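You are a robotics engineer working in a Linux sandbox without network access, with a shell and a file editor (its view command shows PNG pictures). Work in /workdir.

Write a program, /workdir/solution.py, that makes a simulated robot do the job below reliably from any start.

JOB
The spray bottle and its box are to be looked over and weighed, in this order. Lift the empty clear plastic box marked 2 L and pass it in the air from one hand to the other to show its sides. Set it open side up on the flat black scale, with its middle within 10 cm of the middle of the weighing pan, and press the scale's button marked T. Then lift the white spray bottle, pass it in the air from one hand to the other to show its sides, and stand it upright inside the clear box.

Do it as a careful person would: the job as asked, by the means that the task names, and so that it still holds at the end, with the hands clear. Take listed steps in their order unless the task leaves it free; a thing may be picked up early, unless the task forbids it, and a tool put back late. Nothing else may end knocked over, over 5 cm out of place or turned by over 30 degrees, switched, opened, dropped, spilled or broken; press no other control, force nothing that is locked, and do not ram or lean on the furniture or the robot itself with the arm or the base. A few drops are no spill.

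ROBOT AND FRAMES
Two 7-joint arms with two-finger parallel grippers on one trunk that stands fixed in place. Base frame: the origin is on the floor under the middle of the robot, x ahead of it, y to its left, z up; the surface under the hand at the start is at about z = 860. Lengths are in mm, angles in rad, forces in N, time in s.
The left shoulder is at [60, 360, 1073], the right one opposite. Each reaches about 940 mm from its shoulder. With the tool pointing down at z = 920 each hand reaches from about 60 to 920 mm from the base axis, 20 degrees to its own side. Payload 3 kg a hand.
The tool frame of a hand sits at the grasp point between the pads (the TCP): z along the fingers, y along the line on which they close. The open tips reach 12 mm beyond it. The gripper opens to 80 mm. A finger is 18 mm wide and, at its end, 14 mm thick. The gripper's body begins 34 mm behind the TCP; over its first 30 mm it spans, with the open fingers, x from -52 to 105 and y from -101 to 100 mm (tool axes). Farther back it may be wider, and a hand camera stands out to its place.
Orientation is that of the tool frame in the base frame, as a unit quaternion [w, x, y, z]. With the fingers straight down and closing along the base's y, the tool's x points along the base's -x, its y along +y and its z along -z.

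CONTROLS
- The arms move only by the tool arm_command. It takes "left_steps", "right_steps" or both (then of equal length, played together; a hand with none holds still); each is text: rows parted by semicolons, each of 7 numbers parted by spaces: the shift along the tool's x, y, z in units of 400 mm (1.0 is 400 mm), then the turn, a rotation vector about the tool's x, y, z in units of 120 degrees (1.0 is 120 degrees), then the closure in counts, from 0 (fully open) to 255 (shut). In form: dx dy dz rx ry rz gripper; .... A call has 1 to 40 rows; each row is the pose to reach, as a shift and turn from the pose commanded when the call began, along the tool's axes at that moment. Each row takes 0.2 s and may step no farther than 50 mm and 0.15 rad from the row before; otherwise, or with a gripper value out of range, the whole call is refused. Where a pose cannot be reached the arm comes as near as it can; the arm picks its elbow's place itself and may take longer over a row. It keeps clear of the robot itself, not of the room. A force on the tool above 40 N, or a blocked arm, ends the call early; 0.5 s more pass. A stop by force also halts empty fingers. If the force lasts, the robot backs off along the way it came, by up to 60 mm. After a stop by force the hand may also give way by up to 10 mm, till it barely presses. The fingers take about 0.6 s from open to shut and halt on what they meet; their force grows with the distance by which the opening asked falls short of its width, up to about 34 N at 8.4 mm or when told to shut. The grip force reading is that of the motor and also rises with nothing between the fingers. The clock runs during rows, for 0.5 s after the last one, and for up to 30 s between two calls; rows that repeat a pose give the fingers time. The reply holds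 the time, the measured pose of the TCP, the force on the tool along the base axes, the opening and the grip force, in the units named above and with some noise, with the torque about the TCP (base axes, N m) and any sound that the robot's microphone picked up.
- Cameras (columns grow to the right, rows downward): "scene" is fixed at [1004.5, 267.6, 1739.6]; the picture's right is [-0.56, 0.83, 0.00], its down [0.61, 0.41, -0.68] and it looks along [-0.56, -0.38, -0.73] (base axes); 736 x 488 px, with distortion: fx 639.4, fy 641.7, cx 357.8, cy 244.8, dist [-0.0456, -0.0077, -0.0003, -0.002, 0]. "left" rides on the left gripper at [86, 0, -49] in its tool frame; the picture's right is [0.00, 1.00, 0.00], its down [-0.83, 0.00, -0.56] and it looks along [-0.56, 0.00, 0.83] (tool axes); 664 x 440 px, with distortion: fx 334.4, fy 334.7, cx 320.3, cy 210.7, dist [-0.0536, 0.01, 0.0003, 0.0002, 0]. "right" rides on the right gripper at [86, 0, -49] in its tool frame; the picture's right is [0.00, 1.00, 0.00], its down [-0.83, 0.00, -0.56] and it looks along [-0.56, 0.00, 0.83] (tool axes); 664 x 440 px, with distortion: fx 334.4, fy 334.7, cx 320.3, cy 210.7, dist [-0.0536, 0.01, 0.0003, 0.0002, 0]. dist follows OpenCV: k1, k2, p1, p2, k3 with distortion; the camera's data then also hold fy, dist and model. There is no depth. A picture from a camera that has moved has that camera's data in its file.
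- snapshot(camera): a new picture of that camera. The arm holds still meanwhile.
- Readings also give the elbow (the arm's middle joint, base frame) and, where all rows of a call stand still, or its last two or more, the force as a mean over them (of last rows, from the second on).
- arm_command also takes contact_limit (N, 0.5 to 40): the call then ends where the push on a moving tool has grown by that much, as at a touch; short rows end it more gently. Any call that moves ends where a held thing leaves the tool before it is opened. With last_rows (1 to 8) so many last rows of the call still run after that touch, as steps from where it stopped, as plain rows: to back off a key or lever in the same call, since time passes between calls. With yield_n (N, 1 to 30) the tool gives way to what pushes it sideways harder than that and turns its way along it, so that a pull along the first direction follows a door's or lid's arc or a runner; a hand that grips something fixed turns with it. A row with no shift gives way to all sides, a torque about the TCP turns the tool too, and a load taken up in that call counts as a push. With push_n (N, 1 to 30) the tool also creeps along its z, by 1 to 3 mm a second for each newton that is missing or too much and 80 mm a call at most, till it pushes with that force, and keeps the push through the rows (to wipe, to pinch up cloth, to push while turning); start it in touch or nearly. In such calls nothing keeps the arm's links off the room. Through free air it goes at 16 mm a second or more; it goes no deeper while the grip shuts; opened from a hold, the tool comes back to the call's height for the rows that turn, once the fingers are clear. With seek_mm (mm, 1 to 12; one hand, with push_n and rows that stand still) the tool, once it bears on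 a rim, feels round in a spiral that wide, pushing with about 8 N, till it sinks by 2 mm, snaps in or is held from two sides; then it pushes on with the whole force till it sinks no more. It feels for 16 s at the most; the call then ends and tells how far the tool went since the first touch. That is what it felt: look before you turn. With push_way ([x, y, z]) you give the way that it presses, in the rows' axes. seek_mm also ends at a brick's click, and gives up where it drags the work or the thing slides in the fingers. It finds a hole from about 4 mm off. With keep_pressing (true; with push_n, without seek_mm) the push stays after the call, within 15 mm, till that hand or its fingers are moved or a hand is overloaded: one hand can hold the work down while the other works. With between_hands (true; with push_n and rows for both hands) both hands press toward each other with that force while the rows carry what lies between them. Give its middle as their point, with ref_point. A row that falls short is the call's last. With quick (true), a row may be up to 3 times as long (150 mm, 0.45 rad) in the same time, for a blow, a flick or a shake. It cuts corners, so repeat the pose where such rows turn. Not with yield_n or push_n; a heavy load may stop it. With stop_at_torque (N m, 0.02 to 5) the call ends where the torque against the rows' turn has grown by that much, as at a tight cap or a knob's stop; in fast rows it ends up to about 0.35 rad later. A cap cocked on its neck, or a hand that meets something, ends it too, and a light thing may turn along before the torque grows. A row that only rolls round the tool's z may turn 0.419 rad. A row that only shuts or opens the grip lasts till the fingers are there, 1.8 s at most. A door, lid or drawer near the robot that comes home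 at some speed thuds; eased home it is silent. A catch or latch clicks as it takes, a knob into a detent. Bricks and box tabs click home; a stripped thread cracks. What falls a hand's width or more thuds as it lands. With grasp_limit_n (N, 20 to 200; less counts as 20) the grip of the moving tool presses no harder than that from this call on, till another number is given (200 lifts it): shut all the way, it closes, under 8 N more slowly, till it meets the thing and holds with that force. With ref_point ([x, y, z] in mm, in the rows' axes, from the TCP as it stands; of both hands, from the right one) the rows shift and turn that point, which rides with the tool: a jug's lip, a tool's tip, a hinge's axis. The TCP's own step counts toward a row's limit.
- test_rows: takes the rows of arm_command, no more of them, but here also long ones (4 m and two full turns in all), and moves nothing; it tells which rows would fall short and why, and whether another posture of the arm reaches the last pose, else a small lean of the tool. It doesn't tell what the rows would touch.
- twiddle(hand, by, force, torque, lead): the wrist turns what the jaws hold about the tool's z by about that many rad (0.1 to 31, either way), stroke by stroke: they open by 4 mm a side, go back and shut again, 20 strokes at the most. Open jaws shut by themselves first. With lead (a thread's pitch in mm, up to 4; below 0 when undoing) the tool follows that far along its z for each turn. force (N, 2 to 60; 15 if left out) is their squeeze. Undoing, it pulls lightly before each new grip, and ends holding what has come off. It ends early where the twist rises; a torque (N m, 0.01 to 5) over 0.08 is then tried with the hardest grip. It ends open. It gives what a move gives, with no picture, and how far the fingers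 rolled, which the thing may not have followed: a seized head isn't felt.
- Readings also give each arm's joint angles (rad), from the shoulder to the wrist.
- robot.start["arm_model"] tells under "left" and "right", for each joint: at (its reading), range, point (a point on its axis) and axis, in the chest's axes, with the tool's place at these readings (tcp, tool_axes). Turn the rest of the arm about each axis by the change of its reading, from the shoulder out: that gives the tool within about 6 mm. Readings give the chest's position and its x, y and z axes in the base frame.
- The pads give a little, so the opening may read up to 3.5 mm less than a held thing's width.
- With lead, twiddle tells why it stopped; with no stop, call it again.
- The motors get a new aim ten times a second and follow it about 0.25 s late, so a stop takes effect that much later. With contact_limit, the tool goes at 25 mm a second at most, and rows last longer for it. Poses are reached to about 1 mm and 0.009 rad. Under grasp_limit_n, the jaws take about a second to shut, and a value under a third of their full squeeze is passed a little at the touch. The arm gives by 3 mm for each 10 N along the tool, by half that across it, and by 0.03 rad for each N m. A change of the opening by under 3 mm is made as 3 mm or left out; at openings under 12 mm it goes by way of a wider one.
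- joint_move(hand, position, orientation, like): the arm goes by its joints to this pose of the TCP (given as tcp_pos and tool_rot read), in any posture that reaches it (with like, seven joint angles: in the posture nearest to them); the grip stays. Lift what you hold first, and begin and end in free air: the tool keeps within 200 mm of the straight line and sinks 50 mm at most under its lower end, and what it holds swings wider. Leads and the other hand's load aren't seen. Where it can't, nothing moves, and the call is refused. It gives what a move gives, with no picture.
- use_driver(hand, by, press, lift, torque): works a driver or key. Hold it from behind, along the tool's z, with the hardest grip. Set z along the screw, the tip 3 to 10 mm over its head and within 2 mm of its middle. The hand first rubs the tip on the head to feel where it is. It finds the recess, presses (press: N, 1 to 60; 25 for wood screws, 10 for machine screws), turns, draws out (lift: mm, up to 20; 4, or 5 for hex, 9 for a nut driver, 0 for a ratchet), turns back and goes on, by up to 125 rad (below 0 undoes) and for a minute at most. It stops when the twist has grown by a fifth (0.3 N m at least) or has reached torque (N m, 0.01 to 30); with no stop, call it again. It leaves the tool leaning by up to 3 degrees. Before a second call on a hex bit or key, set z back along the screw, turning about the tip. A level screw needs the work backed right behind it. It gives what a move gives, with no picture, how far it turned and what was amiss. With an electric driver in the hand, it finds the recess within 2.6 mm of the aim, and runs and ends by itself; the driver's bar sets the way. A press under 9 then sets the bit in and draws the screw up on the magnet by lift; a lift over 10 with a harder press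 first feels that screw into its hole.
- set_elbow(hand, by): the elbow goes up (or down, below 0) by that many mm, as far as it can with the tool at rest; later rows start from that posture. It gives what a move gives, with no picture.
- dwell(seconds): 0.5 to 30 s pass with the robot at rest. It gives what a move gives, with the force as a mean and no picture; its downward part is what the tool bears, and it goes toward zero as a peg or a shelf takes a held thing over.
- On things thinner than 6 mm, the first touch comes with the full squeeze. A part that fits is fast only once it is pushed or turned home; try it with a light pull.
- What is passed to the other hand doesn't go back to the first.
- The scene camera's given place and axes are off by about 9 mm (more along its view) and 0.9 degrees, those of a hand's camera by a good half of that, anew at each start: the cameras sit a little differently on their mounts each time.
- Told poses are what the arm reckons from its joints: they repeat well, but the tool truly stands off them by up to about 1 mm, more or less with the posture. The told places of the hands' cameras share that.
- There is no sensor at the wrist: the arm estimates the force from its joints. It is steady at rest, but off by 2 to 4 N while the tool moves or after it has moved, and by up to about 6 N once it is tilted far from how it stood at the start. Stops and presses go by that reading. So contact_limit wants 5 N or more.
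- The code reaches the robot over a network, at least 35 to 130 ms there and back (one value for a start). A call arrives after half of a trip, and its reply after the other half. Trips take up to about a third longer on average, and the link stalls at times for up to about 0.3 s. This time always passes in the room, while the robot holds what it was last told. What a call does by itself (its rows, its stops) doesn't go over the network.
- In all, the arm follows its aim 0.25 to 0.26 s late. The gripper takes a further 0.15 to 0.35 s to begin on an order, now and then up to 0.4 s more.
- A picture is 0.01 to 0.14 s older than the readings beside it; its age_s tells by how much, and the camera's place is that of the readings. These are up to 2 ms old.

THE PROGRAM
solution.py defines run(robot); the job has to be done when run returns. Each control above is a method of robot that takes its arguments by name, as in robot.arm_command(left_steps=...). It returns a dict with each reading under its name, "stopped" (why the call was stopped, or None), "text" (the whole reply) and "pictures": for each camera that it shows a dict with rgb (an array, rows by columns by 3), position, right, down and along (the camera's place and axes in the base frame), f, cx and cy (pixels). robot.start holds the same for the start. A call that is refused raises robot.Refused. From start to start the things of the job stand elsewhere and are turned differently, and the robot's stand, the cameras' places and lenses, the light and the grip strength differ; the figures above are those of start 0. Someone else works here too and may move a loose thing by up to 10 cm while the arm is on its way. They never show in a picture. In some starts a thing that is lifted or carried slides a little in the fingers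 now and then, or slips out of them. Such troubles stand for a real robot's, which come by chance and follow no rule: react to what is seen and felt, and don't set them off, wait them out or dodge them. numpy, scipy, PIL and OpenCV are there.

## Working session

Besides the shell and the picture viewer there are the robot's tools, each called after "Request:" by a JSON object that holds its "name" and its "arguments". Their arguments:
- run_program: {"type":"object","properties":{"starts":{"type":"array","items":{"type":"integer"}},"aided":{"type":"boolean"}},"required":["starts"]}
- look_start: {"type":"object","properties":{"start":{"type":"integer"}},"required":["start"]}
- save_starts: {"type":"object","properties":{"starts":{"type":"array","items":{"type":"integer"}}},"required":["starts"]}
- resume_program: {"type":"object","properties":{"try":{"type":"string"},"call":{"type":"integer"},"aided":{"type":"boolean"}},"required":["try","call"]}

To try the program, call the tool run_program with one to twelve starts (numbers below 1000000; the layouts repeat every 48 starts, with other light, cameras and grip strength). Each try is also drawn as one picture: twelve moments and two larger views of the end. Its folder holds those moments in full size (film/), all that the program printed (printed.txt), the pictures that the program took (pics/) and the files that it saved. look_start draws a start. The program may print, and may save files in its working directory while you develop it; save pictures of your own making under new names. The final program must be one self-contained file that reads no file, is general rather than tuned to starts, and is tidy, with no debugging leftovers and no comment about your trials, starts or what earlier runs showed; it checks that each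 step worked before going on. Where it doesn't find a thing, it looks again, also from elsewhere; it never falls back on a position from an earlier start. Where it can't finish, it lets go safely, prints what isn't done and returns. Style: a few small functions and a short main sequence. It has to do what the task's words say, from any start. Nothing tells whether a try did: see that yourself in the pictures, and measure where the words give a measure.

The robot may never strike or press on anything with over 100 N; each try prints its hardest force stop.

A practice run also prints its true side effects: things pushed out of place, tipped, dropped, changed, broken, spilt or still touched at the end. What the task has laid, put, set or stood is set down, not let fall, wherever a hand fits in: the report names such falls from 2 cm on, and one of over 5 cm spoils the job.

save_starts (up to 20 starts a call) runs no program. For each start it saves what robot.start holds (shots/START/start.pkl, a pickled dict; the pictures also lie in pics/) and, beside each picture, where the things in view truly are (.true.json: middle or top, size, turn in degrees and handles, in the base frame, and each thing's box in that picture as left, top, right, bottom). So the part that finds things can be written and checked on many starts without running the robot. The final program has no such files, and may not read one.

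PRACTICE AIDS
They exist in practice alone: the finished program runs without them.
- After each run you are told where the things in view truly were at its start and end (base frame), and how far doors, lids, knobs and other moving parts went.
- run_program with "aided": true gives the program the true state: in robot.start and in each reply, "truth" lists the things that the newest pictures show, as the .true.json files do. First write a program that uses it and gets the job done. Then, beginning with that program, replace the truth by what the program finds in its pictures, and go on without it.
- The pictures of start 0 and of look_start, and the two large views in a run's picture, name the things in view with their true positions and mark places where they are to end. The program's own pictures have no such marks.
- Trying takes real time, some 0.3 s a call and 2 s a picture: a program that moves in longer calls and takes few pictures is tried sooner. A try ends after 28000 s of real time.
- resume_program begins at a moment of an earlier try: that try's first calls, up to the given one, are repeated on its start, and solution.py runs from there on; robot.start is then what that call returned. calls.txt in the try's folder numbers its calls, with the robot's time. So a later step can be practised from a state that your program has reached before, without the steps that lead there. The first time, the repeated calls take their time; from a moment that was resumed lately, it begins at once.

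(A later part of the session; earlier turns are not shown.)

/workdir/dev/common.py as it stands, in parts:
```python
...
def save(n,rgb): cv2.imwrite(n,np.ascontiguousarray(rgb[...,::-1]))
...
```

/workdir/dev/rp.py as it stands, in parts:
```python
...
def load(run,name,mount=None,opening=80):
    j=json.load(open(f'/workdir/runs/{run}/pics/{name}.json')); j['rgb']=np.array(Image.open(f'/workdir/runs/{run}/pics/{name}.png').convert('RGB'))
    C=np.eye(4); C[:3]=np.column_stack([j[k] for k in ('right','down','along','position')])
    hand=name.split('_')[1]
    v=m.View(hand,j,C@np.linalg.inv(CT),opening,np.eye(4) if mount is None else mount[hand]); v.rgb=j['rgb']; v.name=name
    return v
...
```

View /workdir/out/s083.png

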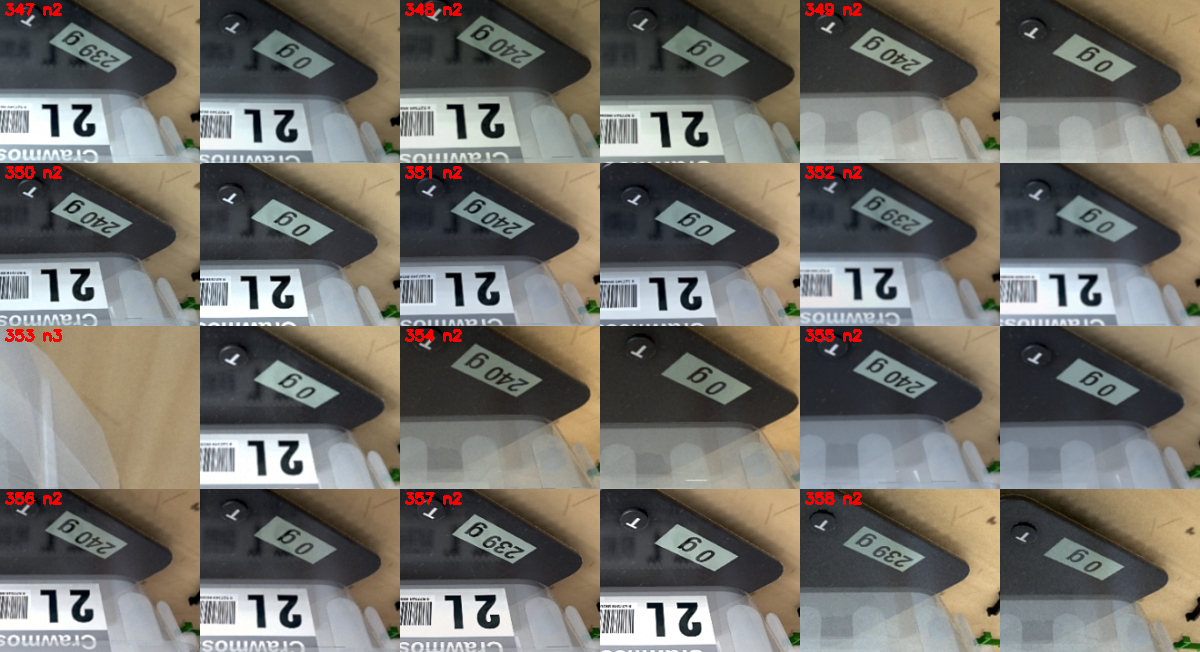

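View /workdir/runs/083_start353/film.png

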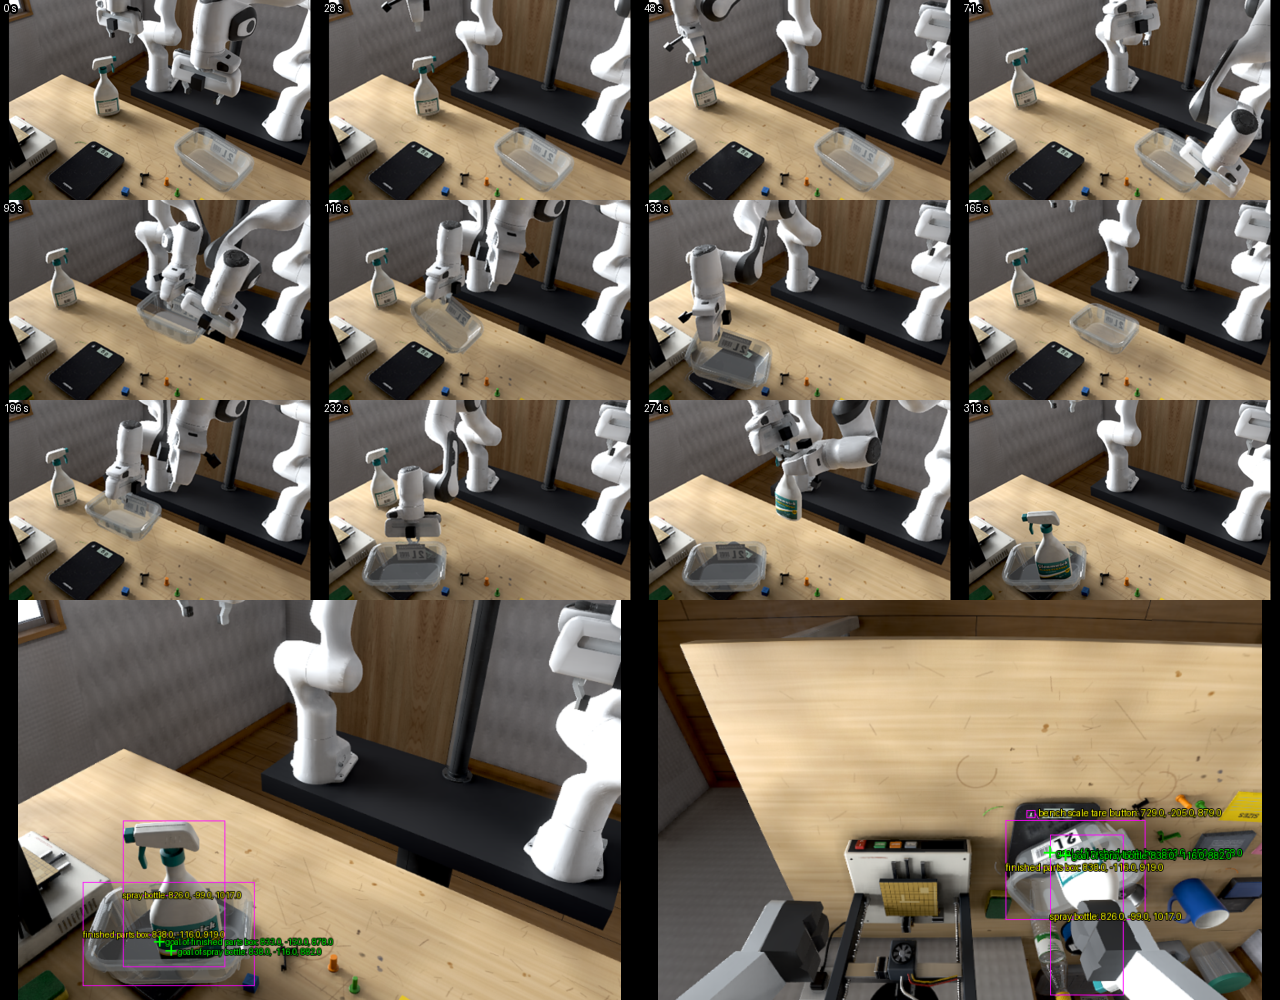

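Request:
{"name": "run_program", "arguments": {"starts": [359,360,361,362,363,364,365,366,367,368,369,370]}}

```text
start 359: the program ran to its end; ended at 244 s after 111 calls; force stops 0; side effects: none; picture: runs/084_start359/film.png
truly, at the start (base frame, mm): finished parts box middle [471.0, 106.0, 901.0], turned 164.0 degrees; bench scale pan top [783.0, -200.0, 878.0], turned -90.0 degrees; bench scale tare button middle [679.0, -255.0, 879.0], slid to -0.0 (shut 0.0, open 2.0); spray bottle middle [588.0, -348.0, 995.0], turned 95.0 degrees; tray top [471.0, 106.0, 864.0], turned 164.0 degrees; spray bottle trigger middle [591.0, -385.0, 1085.0], turned to -0.0 degrees (shut 0.0, open 20.0); filament scrap middle [683.0, -328.0, 861.0], turned -60.0 degrees; thick printed peg middle [655.0, 55.0, 875.0], turned -90.0 degrees; printed peg middle [670.0, 105.0, 875.0], turned -90.0 degrees; index card middle [680.0, 235.0, 861.0], turned -94.0 degrees; printed hook middle [681.0, -16.0, 864.0], turned -140.0 degrees; printer file button middle [752.0, -494.0, 889.0], slid to -0.0 (shut 0.0, open 2.0); printed hook middle [751.0, 71.0, 864.0], turned -65.0 degrees; printer heat button middle [752.0, -526.0, 889.0], slid to -0.0 (shut 0.0, open 2.0); bench scale middle [765.0, -200.0, 869.0], turned -90.0 degrees; printed base plate middle [785.0, 215.0, 866.0], turned -86.0 degrees
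truly, at the end (base frame, mm): finished parts box middle [787.0, -165.0, 919.0], turned -54.0 degrees; bench scale pan top [783.0, -200.0, 878.0], turned -90.0 degrees; bench scale tare button middle [679.0, -255.0, 879.0], slid to -0.0 (shut 0.0, open 2.0); spray bottle middle [774.0, -149.0, 1017.0], turned 134.0 degrees; tray top [787.0, -165.0, 882.0], turned -54.0 degrees
truly, parts that move: bench scale tare button slides from 0 (shut) to 2 (open) mm: -0 at the start, -0 to 2 on the way, -0 at the end; spray bottle trigger turns from 0 (shut) to 20 (open) degrees: -0 at the start, -0 to -0 on the way, -0 at the end; printer file button slides from 0 (shut) to 2 (open) mm: -0 at the start, -0 to -0 on the way, -0 at the end; printer heat button slides from 0 (shut) to 2 (open) mm: -0 at the start, -0 to -0 on the way, -0 at the end; printer print button slides from 0 (shut) to 2 (open) mm: -0 at the start, -0 to -0 on the way, -0 at the end; print head slides from 0 (shut) to 100 (open) mm: 90 at the start, 90 to 90 on the way, 90 at the end; printer power switch turns from -11 (shut) to 11 (open) degrees: -11 at the start, -11 to -11 on the way, -11 at the end; printer spool turns from 0 (shut) to 360 (open) degrees: -0 at the start, -0 to -0 on the way, -0 at the end
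Done: the bottle stands in the tared box on the scale.

start 360: the program ran to its end; ended at 239 s after 111 calls; force stops 0; side effects: none; picture: runs/084_start360/film.png
truly, at the start (base frame, mm): finished parts box middle [432.0, 231.0, 901.0], turned -171.0 degrees; bench scale pan top [733.0, -150.0, 878.0], turned -90.0 degrees; bench scale tare button middle [629.0, -205.0, 879.0], slid to -0.0 (shut 0.0, open 2.0); spray bottle middle [441.0, -152.0, 995.0], turned -55.0 degrees; tray top [432.0, 231.0, 864.0], turned -171.0 degrees; spray bottle trigger middle [420.0, -122.0, 1085.0], turned to -0.0 degrees (shut 0.0, open 20.0); printed peg middle [620.0, 155.0, 875.0], turned -90.0 degrees; thick printed peg middle [605.0, 105.0, 875.0], turned -90.0 degrees; index card middle [630.0, 285.0, 861.0], turned -94.0 degrees; printed hook middle [701.0, 121.0, 864.0], turned -65.0 degrees; printed hook middle [631.0, 34.0, 864.0], turned -140.0 degrees; printed base plate middle [735.0, 265.0, 866.0], turned -86.0 degrees; printed test cube middle [710.0, 15.0, 870.0], turned -75.0 degrees; filament scrap middle [633.0, -278.0, 861.0], turned -60.0 degrees; index card middle [635.0, 435.0, 861.0], turned -87.0 degrees; mug middle [900.0, 240.0, 907.0], turned -60.0 degrees
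truly, at the end (base frame, mm): finished parts box middle [739.0, -118.0, 919.0], turned -54.0 degrees; bench scale pan top [733.0, -150.0, 878.0], turned -90.0 degrees; bench scale tare button middle [629.0, -205.0, 879.0], slid to -0.0 (shut 0.0, open 2.0); spray bottle middle [731.0, -101.0, 1017.0], turned 133.0 degrees; tray top [739.0, -118.0, 882.0], turned -54.0 degrees; spray bottle trigger middle [756.0, -127.0, 1107.0], turned to -0.0 degrees (shut 0.0, open 20.0)
truly, parts that move: bench scale tare button slides from 0 (shut) to 2 (open) mm: -0 at the start, -0 to 2 on the way, -0 at the end; spray bottle trigger turns from 0 (shut) to 20 (open) degrees: -0 at the start, -0 to -0 on the way, -0 at the end; print head slides from 0 (shut) to 100 (open) mm: 90 at the start, 90 to 90 on the way, 90 at the end; printer file button slides from 0 (shut) to 2 (open) mm: -0 at the start, -0 to -0 on the way, -0 at the end; printer spool turns from 0 (shut) to 360 (open) degrees: -0 at the start, -0 to -0 on the way, -0 at the end; printer power switch turns from -11 (shut) to 11 (open) degrees: -11 at the start, -11 to -11 on the way, -11 at the end; print bed slides from -32 (shut) to 32 (open) mm: 0 at the start, 0 to 0 on the way, 0 at the end; printer carriage slides from -55 (shut) to 30 (open) mm: 0 at the start, 0 to 0 on the way, 0 at the end
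Done: the bottle stands in the tared box on the scale.

start 361: the program ran to its end; ended at 239 s after 112 calls; force stops 0; side effects: none; picture: runs/084_start361/film.png
truly, at the start (base frame, mm): finished parts box middle [551.0, 286.0, 901.0], turned 115.0 degrees; bench scale pan top [833.0, -150.0, 878.0], turned -90.0 degrees; bench scale tare button middle [729.0, -205.0, 879.0], slid to -0.0 (shut 0.0, open 2.0); spray bottle middle [611.0, -76.0, 995.0], turned -79.0 degrees; tray top [551.0, 286.0, 864.0], turned 115.0 degrees; spray bottle trigger middle [604.0, -40.0, 1085.0], turned to -0.0 degrees (shut 0.0, open 20.0); filament scrap middle [733.0, -278.0, 861.0], turned -60.0 degrees; printed peg middle [720.0, 155.0, 875.0], turned -90.0 degrees; index card middle [730.0, 285.0, 861.0], turned -94.0 degrees; thick printed peg middle [705.0, 105.0, 875.0], turned -90.0 degrees; bench scale middle [815.0, -150.0, 869.0], turned -90.0 degrees; index card middle [735.0, 435.0, 861.0], turned -87.0 degrees; printed hook middle [731.0, 34.0, 864.0], turned -140.0 degrees
truly, at the end (base frame, mm): finished parts box middle [839.0, -119.0, 919.0], turned 125.0 degrees; bench scale pan top [833.0, -150.0, 878.0], turned -90.0 degrees; bench scale tare button middle [729.0, -205.0, 879.0], slid to -0.0 (shut 0.0, open 2.0); spray bottle middle [830.0, -104.0, 1017.0], turned 134.0 degrees; tray top [839.0, -119.0, 882.0], turned 125.0 degrees
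truly, parts that move: bench scale tare button slides from 0 (shut) to 2 (open) mm: -0 at the start, -0 to 2 on the way, -0 at the end; spray bottle trigger turns from 0 (shut) to 20 (open) degrees: -0 at the start, -0 to -0 on the way, -0 at the end; print head slides from 0 (shut) to 100 (open) mm: 90 at the start, 90 to 90 on the way, 90 at the end; printer spool turns from 0 (shut) to 360 (open) degrees: -0 at the start, -0 to -0 on the way, -0 at the end; printer file button slides from 0 (shut) to 2 (open) mm: -0 at the start, -0 to -0 on the way, -0 at the end; printer heat button slides from 0 (shut) to 2 (open) mm: -0 at the start, -0 to -0 on the way, -0 at the end; printer print button slides from 0 (shut) to 2 (open) mm: -0 at the start, -0 to -0 on the way, -0 at the end; print bed slides from -32 (shut) to 32 (open) mm: 0 at the start, 0 to 0 on the way, 0 at the end
Done: the bottle stands in the tared box on the scale.

start 362: the program ran to its end; ended at 240 s after 110 calls; force stops 0; side effects: none; picture: runs/084_start362/film.png
truly, at the start (base frame, mm): finished parts box middle [432.0, 409.0, 901.0], turned -69.0 degrees; bench scale pan top [733.0, -100.0, 878.0], turned -90.0 degrees; bench scale tare button middle [629.0, -155.0, 879.0], slid to -0.0 (shut 0.0, open 2.0); spray bottle middle [512.0, -29.0, 995.0], turned -113.0 degrees; tray top [432.0, 409.0, 864.0], turned -69.0 degrees; spray bottle trigger middle [526.0, 5.0, 1085.0], turned to -0.0 degrees (shut 0.0, open 20.0); index card middle [630.0, 335.0, 861.0], turned -94.0 degrees; index card middle [635.0, 485.0, 861.0], turned -87.0 degrees; printed base plate middle [735.0, 315.0, 866.0], turned -86.0 degrees; printed peg middle [620.0, 205.0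, 875.0], turned -90.0 degrees; index card middle [740.0, 480.0, 861.0], turned -97.0 degrees; thick printed peg middle [605.0, 155.0, 875.0], turned -90.0 degrees; filament scrap middle [829.0, 399.0, 861.0], turned -110.0 degrees; model wheel middle [648.0, 632.0, 863.0], turned -84.0 degrees; printed hook middle [701.0, 171.0, 864.0], turned -65.0 degrees; filament scrap middle [633.0, -228.0, 861.0], turned -60.0 degrees
truly, at the end (base frame, mm): finished parts box middle [737.0, -65.0, 919.0], turned -54.0 degrees; bench scale pan top [733.0, -100.0, 878.0], turned -90.0 degrees; bench scale tare button middle [629.0, -155.0, 879.0], slid to -0.0 (shut 0.0, open 2.0); spray bottle middle [724.0, -50.0, 1017.0], turned 134.0 degrees; tray top [737.0, -65.0, 882.0], turned -54.0 degrees
truly, parts that move: bench scale tare button slides from 0 (shut) to 2 (open) mm: -0 at the start, -0 to 2 on the way, -0 at the end; spray bottle trigger turns from 0 (shut) to 20 (open) degrees: -0 at the start, -0 to -0 on the way, -0 at the end; print head slides from 0 (shut) to 100 (open) mm: 90 at the start, 90 to 90 on the way, 90 at the end; printer file button slides from 0 (shut) to 2 (open) mm: -0 at the start, -0 to -0 on the way, -0 at the end; printer heat button slides from 0 (shut) to 2 (open) mm: -0 at the start, -0 to -0 on the way, -0 at the end; printer spool turns from 0 (shut) to 360 (open) degrees: -0 at the start, -0 to -0 on the way, -0 at the end; print bed slides from -32 (shut) to 32 (open) mm: 0 at the start, 0 to 0 on the way, 0 at the end; printer carriage slides from -55 (shut) to 30 (open) mm: 0 at the start, 0 to 0 on the way, 0 at the end
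Done: the bottle stands in the tared box on the scale.

start 363: the program ran to its end; ended at 264 s after 129 calls; force stops 0; side effects: none; picture: runs/084_start363/film.png
truly, at the start (base frame, mm): finished parts box middle [454.0, 239.0, 901.0], turned -92.0 degrees; bench scale pan top [783.0, -200.0, 878.0], turned -90.0 degrees; bench scale tare button middle [679.0, -255.0, 879.0], slid to -0.0 (shut 0.0, open 2.0); spray bottle middle [521.0, -275.0, 995.0], turned -159.0 degrees; tray top [454.0, 239.0, 864.0], turned -92.0 degrees; spray bottle trigger middle [556.0, -262.0, 1085.0], turned to -0.0 degrees (shut 0.0, open 20.0); printed peg middle [670.0, 105.0, 875.0], turned -90.0 degrees; index card middle [680.0, 235.0, 861.0], turned -94.0 degrees; thick printed peg middle [655.0, 55.0, 875.0], turned -90.0 degrees; printed base plate middle [785.0, 215.0, 866.0], turned -86.0 degrees; printed hook middle [751.0, 71.0, 864.0], turned -65.0 degrees; printed hook middle [681.0, -16.0, 864.0], turned -140.0 degrees; index card middle [685.0, 385.0, 861.0], turned -87.0 degrees; printed test cube middle [760.0, -35.0, 870.0], turned -75.0 degrees; filament scrap middle [683.0, -328.0, 861.0], turned -60.0 degrees; index card middle [790.0, 380.0, 861.0], turned -97.0 degrees
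truly, at the end (base frame, mm): finished parts box middle [790.0, -168.0, 919.0], turned -54.0 degrees; bench scale pan top [783.0, -200.0, 878.0], turned -90.0 degrees; bench scale tare button middle [679.0, -255.0, 879.0], slid to -0.0 (shut 0.0, open 2.0); spray bottle middle [779.0, -151.0, 1017.0], turned 133.0 degrees; tray top [790.0, -168.0, 882.0], turned -54.0 degrees
truly, parts that move: bench scale tare button slides from 0 (shut) to 2 (open) mm: -0 at the start, -0 to 2 on the way, -0 at the end; spray bottle trigger turns from 0 (shut) to 20 (open) degrees: -0 at the start, -0 to -0 on the way, -0 at the end; print head slides from 0 (shut) to 100 (open) mm: 90 at the start, 90 to 90 on the way, 90 at the end; printer spool turns from 0 (shut) to 360 (open) degrees: -0 at the start, -0 to -0 on the way, -0 at the end; printer file button slides from 0 (shut) to 2 (open) mm: -0 at the start, -0 to -0 on the way, -0 at the end; printer heat button slides from 0 (shut) to 2 (open) mm: -0 at the start, -0 to -0 on the way, -0 at the end; printer print button slides from 0 (shut) to 2 (open) mm: -0 at the start, -0 to -0 on the way, -0 at the end; printer power switch turns from -11 (shut) to 11 (open) degrees: -11 at the start, -11 to -11 on the way, -11 at the end
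The bottle slid in the right hand and is taken anew.
Done: the bottle stands in the tared box on the scale.

start 364: the program ran to its end; ended at 245 s after 113 calls; force stops 0; side effects: none; picture: runs/084_start364/film.png
truly, at the start (base frame, mm): finished parts box middle [582.0, 277.0, 901.0], turned 85.0 degrees; bench scale pan top [833.0, -150.0, 878.0], turned -90.0 degrees; bench scale tare button middle [729.0, -205.0, 879.0], slid to -0.0 (shut 0.0, open 2.0); spray bottle middle [495.0, -245.0, 995.0], turned -109.0 degrees; tray top [582.0, 277.0, 864.0], turned 85.0 degrees; spray bottle trigger middle [507.0, -210.0, 1085.0], turned to -0.0 degrees (shut 0.0, open 20.0); index card middle [730.0, 285.0, 861.0], turned -94.0 degrees; printed peg middle [720.0, 155.0, 875.0], turned -90.0 degrees; thick printed peg middle [705.0, 105.0, 875.0], turned -90.0 degrees; filament scrap middle [733.0, -278.0, 861.0], turned -60.0 degrees; index card middle [735.0, 435.0, 861.0], turned -87.0 degrees; printed base plate middle [835.0, 265.0, 866.0], turned -86.0 degrees; printed hook middle [801.0, 121.0, 864.0], turned -65.0 degrees
truly, at the end (base frame, mm): finished parts box middle [838.0, -116.0, 919.0], turned 126.0 degrees; bench scale pan top [833.0, -150.0, 878.0], turned -90.0 degrees; bench scale tare button middle [729.0, -205.0, 879.0], slid to -0.0 (shut 0.0, open 2.0); spray bottle middle [827.0, -100.0, 1017.0], turned 134.0 degrees; tray top [838.0, -116.0, 882.0], turned 126.0 degrees
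truly, parts that move: bench scale tare button slides from 0 (shut) to 2 (open) mm: -0 at the start, -0 to 2 on the way, -0 at the end; spray bottle trigger turns from 0 (shut) to 20 (open) degrees: -0 at the start, -0 to -0 on the way, -0 at the end; print head slides from 0 (shut) to 100 (open) mm: 90 at the start, 90 to 90 on the way, 90 at the end; print bed slides from -32 (shut) to 32 (open) mm: 0 at the start, 0 to 0 on the way, 0 at the end; printer file button slides from 0 (shut) to 2 (open) mm: -0 at the start, -0 to -0 on the way, -0 at the end; printer heat button slides from 0 (shut) to 2 (open) mm: -0 at the start, -0 to -0 on the way, -0 at the end; printer spool turns from 0 (shut) to 360 (open) degrees: -0 at the start, -0 to -0 on the way, -0 at the end; printer print button slides from 0 (shut) to 2 (open) mm: -0 at the start, -0 to -0 on the way, -0 at the end
Done: the bottle stands in the tared box on the scale.

start 365: the program ran to its end; ended at 231 s after 112 calls; force stops 0; side effects: none; picture: runs/084_start365/film.png
truly, at the start (base frame, mm): finished parts box middle [557.0, 76.0, 901.0], turned -75.0 degrees; bench scale pan top [833.0, -200.0, 878.0], turned -90.0 degrees; bench scale tare button middle [729.0, -255.0, 879.0], slid to -0.0 (shut 0.0, open 2.0); spray bottle middle [648.0, -291.0, 995.0], turned -82.0 degrees; tray top [557.0, 76.0, 864.0], turned -75.0 degrees; spray bottle trigger middle [642.0, -254.0, 1085.0], turned to -0.0 degrees (shut 0.0, open 20.0); printed peg middle [720.0, 105.0, 875.0], turned -90.0 degrees; index card middle [730.0, 235.0, 861.0], turned -94.0 degrees; thick printed peg middle [705.0, 55.0, 875.0], turned -90.0 degrees; printed base plate middle [835.0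, 215.0, 866.0], turned -86.0 degrees; printed hook middle [801.0, 71.0, 864.0], turned -65.0 degrees; index card middle [735.0, 385.0, 861.0], turned -87.0 degrees; filament scrap middle [733.0, -328.0, 861.0], turned -60.0 degrees; printed hook middle [731.0, -16.0, 864.0], turned -140.0 degrees; printer file button middle [802.0, -494.0, 889.0], slid to -0.0 (shut 0.0, open 2.0); printed test cube middle [810.0, -35.0, 870.0], turned -75.0 degrees
truly, at the end (base frame, mm): finished parts box middle [838.0, -167.0, 919.0], turned -54.0 degrees; bench scale pan top [833.0, -200.0, 878.0], turned -90.0 degrees; bench scale tare button middle [729.0, -255.0, 879.0], slid to -0.0 (shut 0.0, open 2.0); spray bottle middle [830.0, -151.0, 1017.0], turned 134.0 degrees; tray top [838.0, -167.0, 882.0], turned -54.0 degrees
truly, parts that move: bench scale tare button slides from 0 (shut) to 2 (open) mm: -0 at the start, -0 to 2 on the way, -0 at the end; spray bottle trigger turns from 0 (shut) to 20 (open) degrees: -0 at the start, -0 to -0 on the way, -0 at the end; printer file button slides from 0 (shut) to 2 (open) mm: -0 at the start, -0 to -0 on the way, -0 at the end; printer heat button slides from 0 (shut) to 2 (open) mm: -0 at the start, -0 to -0 on the way, -0 at the end; print head slides from 0 (shut) to 100 (open) mm: 90 at the start, 90 to 90 on the way, 90 at the end; printer print button slides from 0 (shut) to 2 (open) mm: -0 at the start, -0 to -0 on the way, -0 at the end; printer power switch turns from -11 (shut) to 11 (open) degrees: -11 at the start, -11 to -11 on the way, -11 at the end; printer spool turns from 0 (shut) to 360 (open) degrees: -0 at the start, -0 to -0 on the way, -0 at the end
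Done: the bottle stands in the tared box on the scale.

start 366: the program ran to its end; ended at 235 s after 111 calls; force stops 0; side effects: none; picture: runs/084_start366/film.png
truly, at the start (base frame, mm): finished parts box middle [480.0, 172.0, 901.0], turned -170.0 degrees; bench scale pan top [783.0, -200.0, 878.0], turned -90.0 degrees; bench scale tare button middle [679.0, -255.0, 879.0], slid to -0.0 (shut 0.0, open 2.0); spray bottle middle [516.0, -271.0, 995.0], turned 141.0 degrees; tray top [480.0, 172.0, 864.0], turned -170.0 degrees; spray bottle trigger middle [544.0, -294.0, 1085.0], turned to -0.0 degrees (shut 0.0, open 20.0); printed peg middle [670.0, 105.0, 875.0], turned -90.0 degrees; thick printed peg middle [655.0, 55.0, 875.0], turned -90.0 degrees; index card middle [680.0, 235.0, 861.0], turned -94.0 degrees; filament scrap middle [683.0, -328.0, 861.0], turned -60.0 degrees; index card middle [685.0, 385.0, 861.0], turned -87.0 degrees; printed hook middle [681.0, -16.0, 864.0], turned -140.0 degrees
truly, at the end (base frame, mm): finished parts box middle [791.0, -167.0, 919.0], turned -55.0 degrees; bench scale pan top [783.0, -200.0, 878.0], turned -90.0 degrees; bench scale tare button middle [679.0, -255.0, 879.0], slid to -0.0 (shut 0.0, open 2.0); spray bottle middle [778.0, -153.0, 1017.0], turned 133.0 degrees; tray top [791.0, -167.0, 882.0], turned -55.0 degrees
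truly, parts that move: bench scale tare button slides from 0 (shut) to 2 (open) mm: -0 at the start, -0 to 2 on the way, -0 at the end; spray bottle trigger turns from 0 (shut) to 20 (open) degrees: -0 at the start, -0 to -0 on the way, -0 at the end; print head slides from 0 (shut) to 100 (open) mm: 90 at the start, 90 to 90 on the way, 90 at the end; printer spool turns from 0 (shut) to 360 (open) degrees: -0 at the start, -0 to -0 on the way, -0 at the end; printer power switch turns from -11 (shut) to 11 (open) degrees: -11 at the start, -11 to -11 on the way, -11 at the end; print bed slides from -32 (shut) to 32 (open) mm: 0 at the start, 0 to 0 on the way, 0 at the end; printer carriage slides from -55 (shut) to 30 (open) mm: 0 at the start, 0 to 0 on the way, 0 at the end; printer print button slides from 0 (shut) to 2 (open) mm: -0 at the start, -0 to -0 on the way, -0 at the end
Done: the bottle stands in the tared box on the scale.

start 367: the program ran to its end; ended at 247 s after 120 calls; force stops 0; side effects: none; picture: runs/084_start367/film.png
truly, at the start (base frame, mm): finished parts box middle [451.0, 137.0, 901.0], turned 85.0 degrees; bench scale pan top [783.0, -100.0, 878.0], turned -90.0 degrees; bench scale tare button middle [679.0, -155.0, 879.0], slid to -0.0 (shut 0.0, open 2.0); spray bottle middle [455.0, -130.0, 995.0], turned 16.0 degrees; tray top [451.0, 137.0, 864.0], turned 85.0 degrees; spray bottle trigger middle [419.0, -140.0, 1085.0], turned to -0.0 degrees (shut 0.0, open 20.0); thick printed peg middle [655.0, 155.0, 875.0], turned -90.0 degrees; printed peg middle [670.0, 205.0, 875.0], turned -90.0 degrees; printed hook middle [681.0, 84.0, 864.0], turned -140.0 degrees; index card middle [680.0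, 335.0, 861.0], turned -94.0 degrees; filament scrap middle [683.0, -228.0, 861.0], turned -60.0 degrees; printed hook middle [751.0, 171.0, 864.0], turned -65.0 degrees; printer file button middle [752.0, -394.0, 889.0], slid to -0.0 (shut 0.0, open 2.0); print head middle [891.0, -401.0, 1080.0], slid to 90.0 (shut 0.0, open 100.0); printed test cube middle [760.0, 65.0, 870.0], turned -75.0 degrees; printer heat button middle [752.0, -426.0, 889.0], slid to -0.0 (shut 0.0, open 2.0)
truly, at the end (base frame, mm): finished parts box middle [788.0, -66.0, 919.0], turned 126.0 degrees; bench scale tare button middle [679.0, -155.0, 879.0], slid to -0.0 (shut 0.0, open 2.0); spray bottle middle [780.0, -52.0, 1017.0], turned 134.0 degrees; tray top [788.0, -66.0, 882.0], turned 126.0 degrees
truly, parts that move: bench scale tare button slides from 0 (shut) to 2 (open) mm: -0 at the start, -0 to 2 on the way, -0 at the end; spray bottle trigger turns from 0 (shut) to 20 (open) degrees: -0 at the start, -0 to -0 on the way, -0 at the end; printer file button slides from 0 (shut) to 2 (open) mm: -0 at the start, -0 to -0 on the way, -0 at the end; print head slides from 0 (shut) to 100 (open) mm: 90 at the start, 90 to 90 on the way, 90 at the end; printer heat button slides from 0 (shut) to 2 (open) mm: -0 at the start, -0 to -0 on the way, -0 at the end; printer print button slides from 0 (shut) to 2 (open) mm: -0 at the start, -0 to -0 on the way, -0 at the end; printer power switch turns from -11 (shut) to 11 (open) degrees: -11 at the start, -11 to -11 on the way, -11 at the end; print bed slides from -32 (shut) to 32 (open) mm: 0 at the start, 0 to 0 on the way, 0 at the end
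Done: the bottle stands in the tared box on the scale.

start 368: the program ran to its end; ended at 235 s after 112 calls; force stops 0; side effects: none; picture: runs/084_start368/film.png
truly, at the start (base frame, mm): finished parts box middle [498.0, 348.0, 901.0], turned 114.0 degrees; bench scale pan top [783.0, -150.0, 878.0], turned -90.0 degrees; bench scale tare button middle [679.0, -205.0, 879.0], slid to -0.0 (shut 0.0, open 2.0); spray bottle middle [445.0, -266.0, 995.0], turned -17.0 degrees; tray top [498.0, 348.0, 864.0], turned 114.0 degrees; spray bottle trigger middle [409.0, -256.0, 1085.0], turned to -0.0 degrees (shut 0.0, open 20.0); index card middle [680.0, 285.0, 861.0], turned -94.0 degrees; printed peg middle [670.0, 155.0, 875.0], turned -90.0 degrees; index card middle [685.0, 435.0, 861.0], turned -87.0 degrees; filament scrap middle [683.0, -278.0, 861.0], turned -60.0 degrees; printed base plate middle [785.0, 265.0, 866.0], turned -86.0 degrees; thick printed peg middle [655.0, 105.0, 875.0], turned -90.0 degrees; bench scale middle [765.0, -150.0, 869.0], turned -90.0 degrees; index card middle [790.0, 430.0, 861.0], turned -97.0 degrees; printed hook middle [751.0, 121.0, 864.0], turned -65.0 degrees; filament scrap middle [879.0, 349.0, 861.0], turned -110.0 degrees
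truly, at the end (base frame, mm): finished parts box middle [790.0, -118.0, 919.0], turned 125.0 degrees; bench scale pan top [783.0, -150.0, 878.0], turned -90.0 degrees; bench scale tare button middle [679.0, -205.0, 879.0], slid to -0.0 (shut 0.0, open 2.0); spray bottle middle [782.0, -101.0, 1017.0], turned 133.0 degrees; tray top [790.0, -118.0, 882.0], turned 125.0 degrees
truly, parts that move: bench scale tare button slides from 0 (shut) to 2 (open) mm: -0 at the start, -0 to 2 on the way, -0 at the end; spray bottle trigger turns from 0 (shut) to 20 (open) degrees: -0 at the start, -0 to -0 on the way, -0 at the end; print head slides from 0 (shut) to 100 (open) mm: 90 at the start, 90 to 90 on the way, 90 at the end; printer file button slides from 0 (shut) to 2 (open) mm: -0 at the start, -0 to -0 on the way, -0 at the end; printer spool turns from 0 (shut) to 360 (open) degrees: -0 at the start, -0 to -0 on the way, -0 at the end; print bed slides from -32 (shut) to 32 (open) mm: 0 at the start, 0 to 0 on the way, 0 at the end; printer carriage slides from -55 (shut) to 30 (open) mm: 0 at the start, 0 to 0 on the way, 0 at the end; bent steel tab turns from -20 (shut) to 70 (open) degrees: 40 at the start, 40 to 40 on the way, 40 at the end
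Done: the bottle stands in the tared box on the scale.

start 369: the program ran to its end; ended at 237 s after 113 calls; force stops 0; side effects: none; picture: runs/084_start369/film.png
truly, at the start (base frame, mm): finished parts box middle [399.0, 329.0, 901.0], turned 102.0 degrees; bench scale pan top [733.0, -150.0, 878.0], turned -90.0 degrees; bench scale tare button middle [629.0, -205.0, 879.0], slid to -0.0 (shut 0.0, open 2.0); spray bottle middle [517.0, -198.0, 995.0], turned 171.0 degrees; tray top [399.0, 329.0, 864.0], turned 102.0 degrees; spray bottle trigger middle [554.0, -204.0, 1085.0], turned to -0.0 degrees (shut 0.0, open 20.0); filament scrap middle [633.0, -278.0, 861.0], turned -60.0 degrees; index card middle [630.0, 285.0, 861.0], turned -94.0 degrees; printed peg middle [620.0, 155.0, 875.0], turned -90.0 degrees; thick printed peg middle [605.0, 105.0, 875.0], turned -90.0 degrees; bench scale middle [715.0, -150.0, 869.0], turned -90.0 degrees; index card middle [635.0, 435.0, 861.0], turned -87.0 degrees; print head middle [841.0, -452.0, 1080.0], slid to 90.0 (shut 0.0, open 100.0); printed base plate middle [735.0, 265.0, 866.0], turned -86.0 degrees; printer file button middle [702.0, -444.0, 889.0], slid to -0.0 (shut 0.0, open 2.0); printed hook middle [701.0, 121.0, 864.0], turned -65.0 degrees
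truly, at the end (base frame, mm): finished parts box middle [740.0, -117.0, 919.0], turned 126.0 degrees; bench scale pan top [733.0, -150.0, 878.0], turned -90.0 degrees; bench scale tare button middle [629.0, -205.0, 879.0], slid to -0.0 (shut 0.0, open 2.0); spray bottle middle [729.0, -101.0, 1017.0], turned 135.0 degrees; tray top [740.0, -117.0, 882.0], turned 126.0 degrees; spray bottle trigger middle [755.0, -127.0, 1107.0], turned to -0.0 degrees (shut 0.0, open 20.0)
truly, parts that move: bench scale tare button slides from 0 (shut) to 2 (open) mm: -0 at the start, -0 to 2 on the way, -0 at the end; spray bottle trigger turns from 0 (shut) to 20 (open) degrees: -0 at the start, -0 to -0 on the way, -0 at the end; print head slides from 0 (shut) to 100 (open) mm: 90 at the start, 90 to 90 on the way, 90 at the end; printer file button slides from 0 (shut) to 2 (open) mm: -0 at the start, -0 to -0 on the way, -0 at the end; printer heat button slides from 0 (shut) to 2 (open) mm: -0 at the start, -0 to -0 on the way, -0 at the end; printer spool turns from 0 (shut) to 360 (open) degrees: -0 at the start, -0 to -0 on the way, -0 at the end; printer print button slides from 0 (shut) to 2 (open) mm: -0 at the start, -0 to -0 on the way, -0 at the end; print bed slides from -32 (shut) to 32 (open) mm: 0 at the start, 0 to 0 on the way, 0 at the end
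Done: the bottle stands in the tared box on the scale.

start 370: the program ran to its end; ended at 231 s after 111 calls; force stops 0; side effects: none; picture: runs/084_start370/film.png
truly, at the start (base frame, mm): finished parts box middle [472.0, 138.0, 901.0], turned -63.0 degrees; bench scale pan top [783.0, -150.0, 878.0], turned -90.0 degrees; bench scale tare button middle [679.0, -205.0, 879.0], slid to -0.0 (shut 0.0, open 2.0); spray bottle middle [425.0, -212.0, 995.0], turned -83.0 degrees; tray top [472.0, 138.0, 864.0], turned -63.0 degrees; spray bottle trigger middle [420.0, -175.0, 1085.0], turned to -0.0 degrees (shut 0.0, open 20.0); print head middle [891.0, -452.0, 1080.0], slid to 90.0 (shut 0.0, open 100.0); printed peg middle [670.0, 155.0, 875.0], turned -90.0 degrees; filament scrap middle [683.0, -278.0, 861.0], turned -60.0 degrees; thick printed peg middle [655.0, 105.0, 875.0], turned -90.0 degrees; printer file button middle [752.0, -444.0, 889.0], slid to -0.0 (shut 0.0, open 2.0); printer spool middle [958.0, -450.0, 1138.0], turned to -0.0 degrees (shut 0.0, open 360.0); printer heat button middle [752.0, -476.0, 889.0], slid to -0.0 (shut 0.0, open 2.0); index card middle [680.0, 285.0, 861.0], turned -94.0 degrees; printer print button middle [752.0, -508.0, 889.0], slid to -0.0 (shut 0.0, open 2.0); printed hook middle [751.0, 121.0, 864.0], turned -65.0 degrees
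truly, at the end (base frame, mm): finished parts box middle [790.0, -118.0, 919.0], turned -54.0 degrees; bench scale pan top [783.0, -150.0, 878.0], turned -90.0 degrees; bench scale tare button middle [679.0, -205.0, 879.0], slid to -0.0 (shut 0.0, open 2.0); spray bottle middle [779.0, -104.0, 1017.0], turned 135.0 degrees; tray top [790.0, -118.0, 882.0], turned -54.0 degrees
truly, parts that move: bench scale tare button slides from 0 (shut) to 2 (open) mm: -0 at the start, -0 to 2 on the way, -0 at the end; spray bottle trigger turns from 0 (shut) to 20 (open) degrees: -0 at the start, -0 to -0 on the way, -0 at the end; print head slides from 0 (shut) to 100 (open) mm: 90 at the start, 90 to 90 on the way, 90 at the end; printer file button slides from 0 (shut) to 2 (open) mm: -0 at the start, -0 to -0 on the way, -0 at the end; printer spool turns from 0 (shut) to 360 (open) degrees: -0 at the start, -0 to -0 on the way, -0 at the end; printer heat button slides from 0 (shut) to 2 (open) mm: -0 at the start, -0 to -0 on the way, -0 at the end; printer print button slides from 0 (shut) to 2 (open) mm: -0 at the start, -0 to -0 on the way, -0 at the end; printer power switch turns from -11 (shut) to 11 (open) degrees: -11 at the start, -11 to -11 on the way, -11 at the end
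Done: the bottle stands in the tared box on the scale.
```

```bash
cd /workdir; ls runs/084_start359/film | head -20; cat > dev/ends.py <<'E'
"""Per start: display after T, and the program's own last picture (bottle in the box)."""
import sys,glob,json,numpy as np,cv2
from PIL import Image
tiles=[]
for d in sorted(glob.glob(f'/workdir/runs/{sys.argv[1]}_*')):
    info=[(p,np.array(json.load(open(p[:-4]+'.json'))['position'])) for p in sorted(glob.glob(d+'/pics/*right.png'))]
    disp=[p for p,c in info if c[2]<1090 and c[0]>480]
    rgb=lambda p: np.array(Image.open(p).convert('RGB'))
    small=[cv2.resize(rgb(p)[140:270,320:480],(123,100),interpolation=cv2.INTER_AREA) for p in disp[-2:]]
    end=cv2.resize(rgb(info[-1][0])[0:400,100:560],(230,200),interpolation=cv2.INTER_AREA)
    t=np.hstack([np.vstack(small),end]); cv2.putText(t,d.split('start')[1]+' n%d'%len(disp),(128,16),0,0.55,(255,0,0),2); tiles.append(t)
while len(tiles)%4: tiles.append(tiles[0]*0)
Image.fromarray(np.vstack([np.hstack(tiles[k:k+4]) for k in range(0,len(tiles),4)])).save(f'/workdir/out/e{sys.argv[1]}.png')
E
python3 dev/ends.py 084
```

```text
00_0s.png
01_28s.png
02_42s.png
03_65s.png
04_78s.png
05_98s.png
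06_111s.png
07_137s.png
08_156s.png
09_186s.png
10_207s.png
11_244s.png
```

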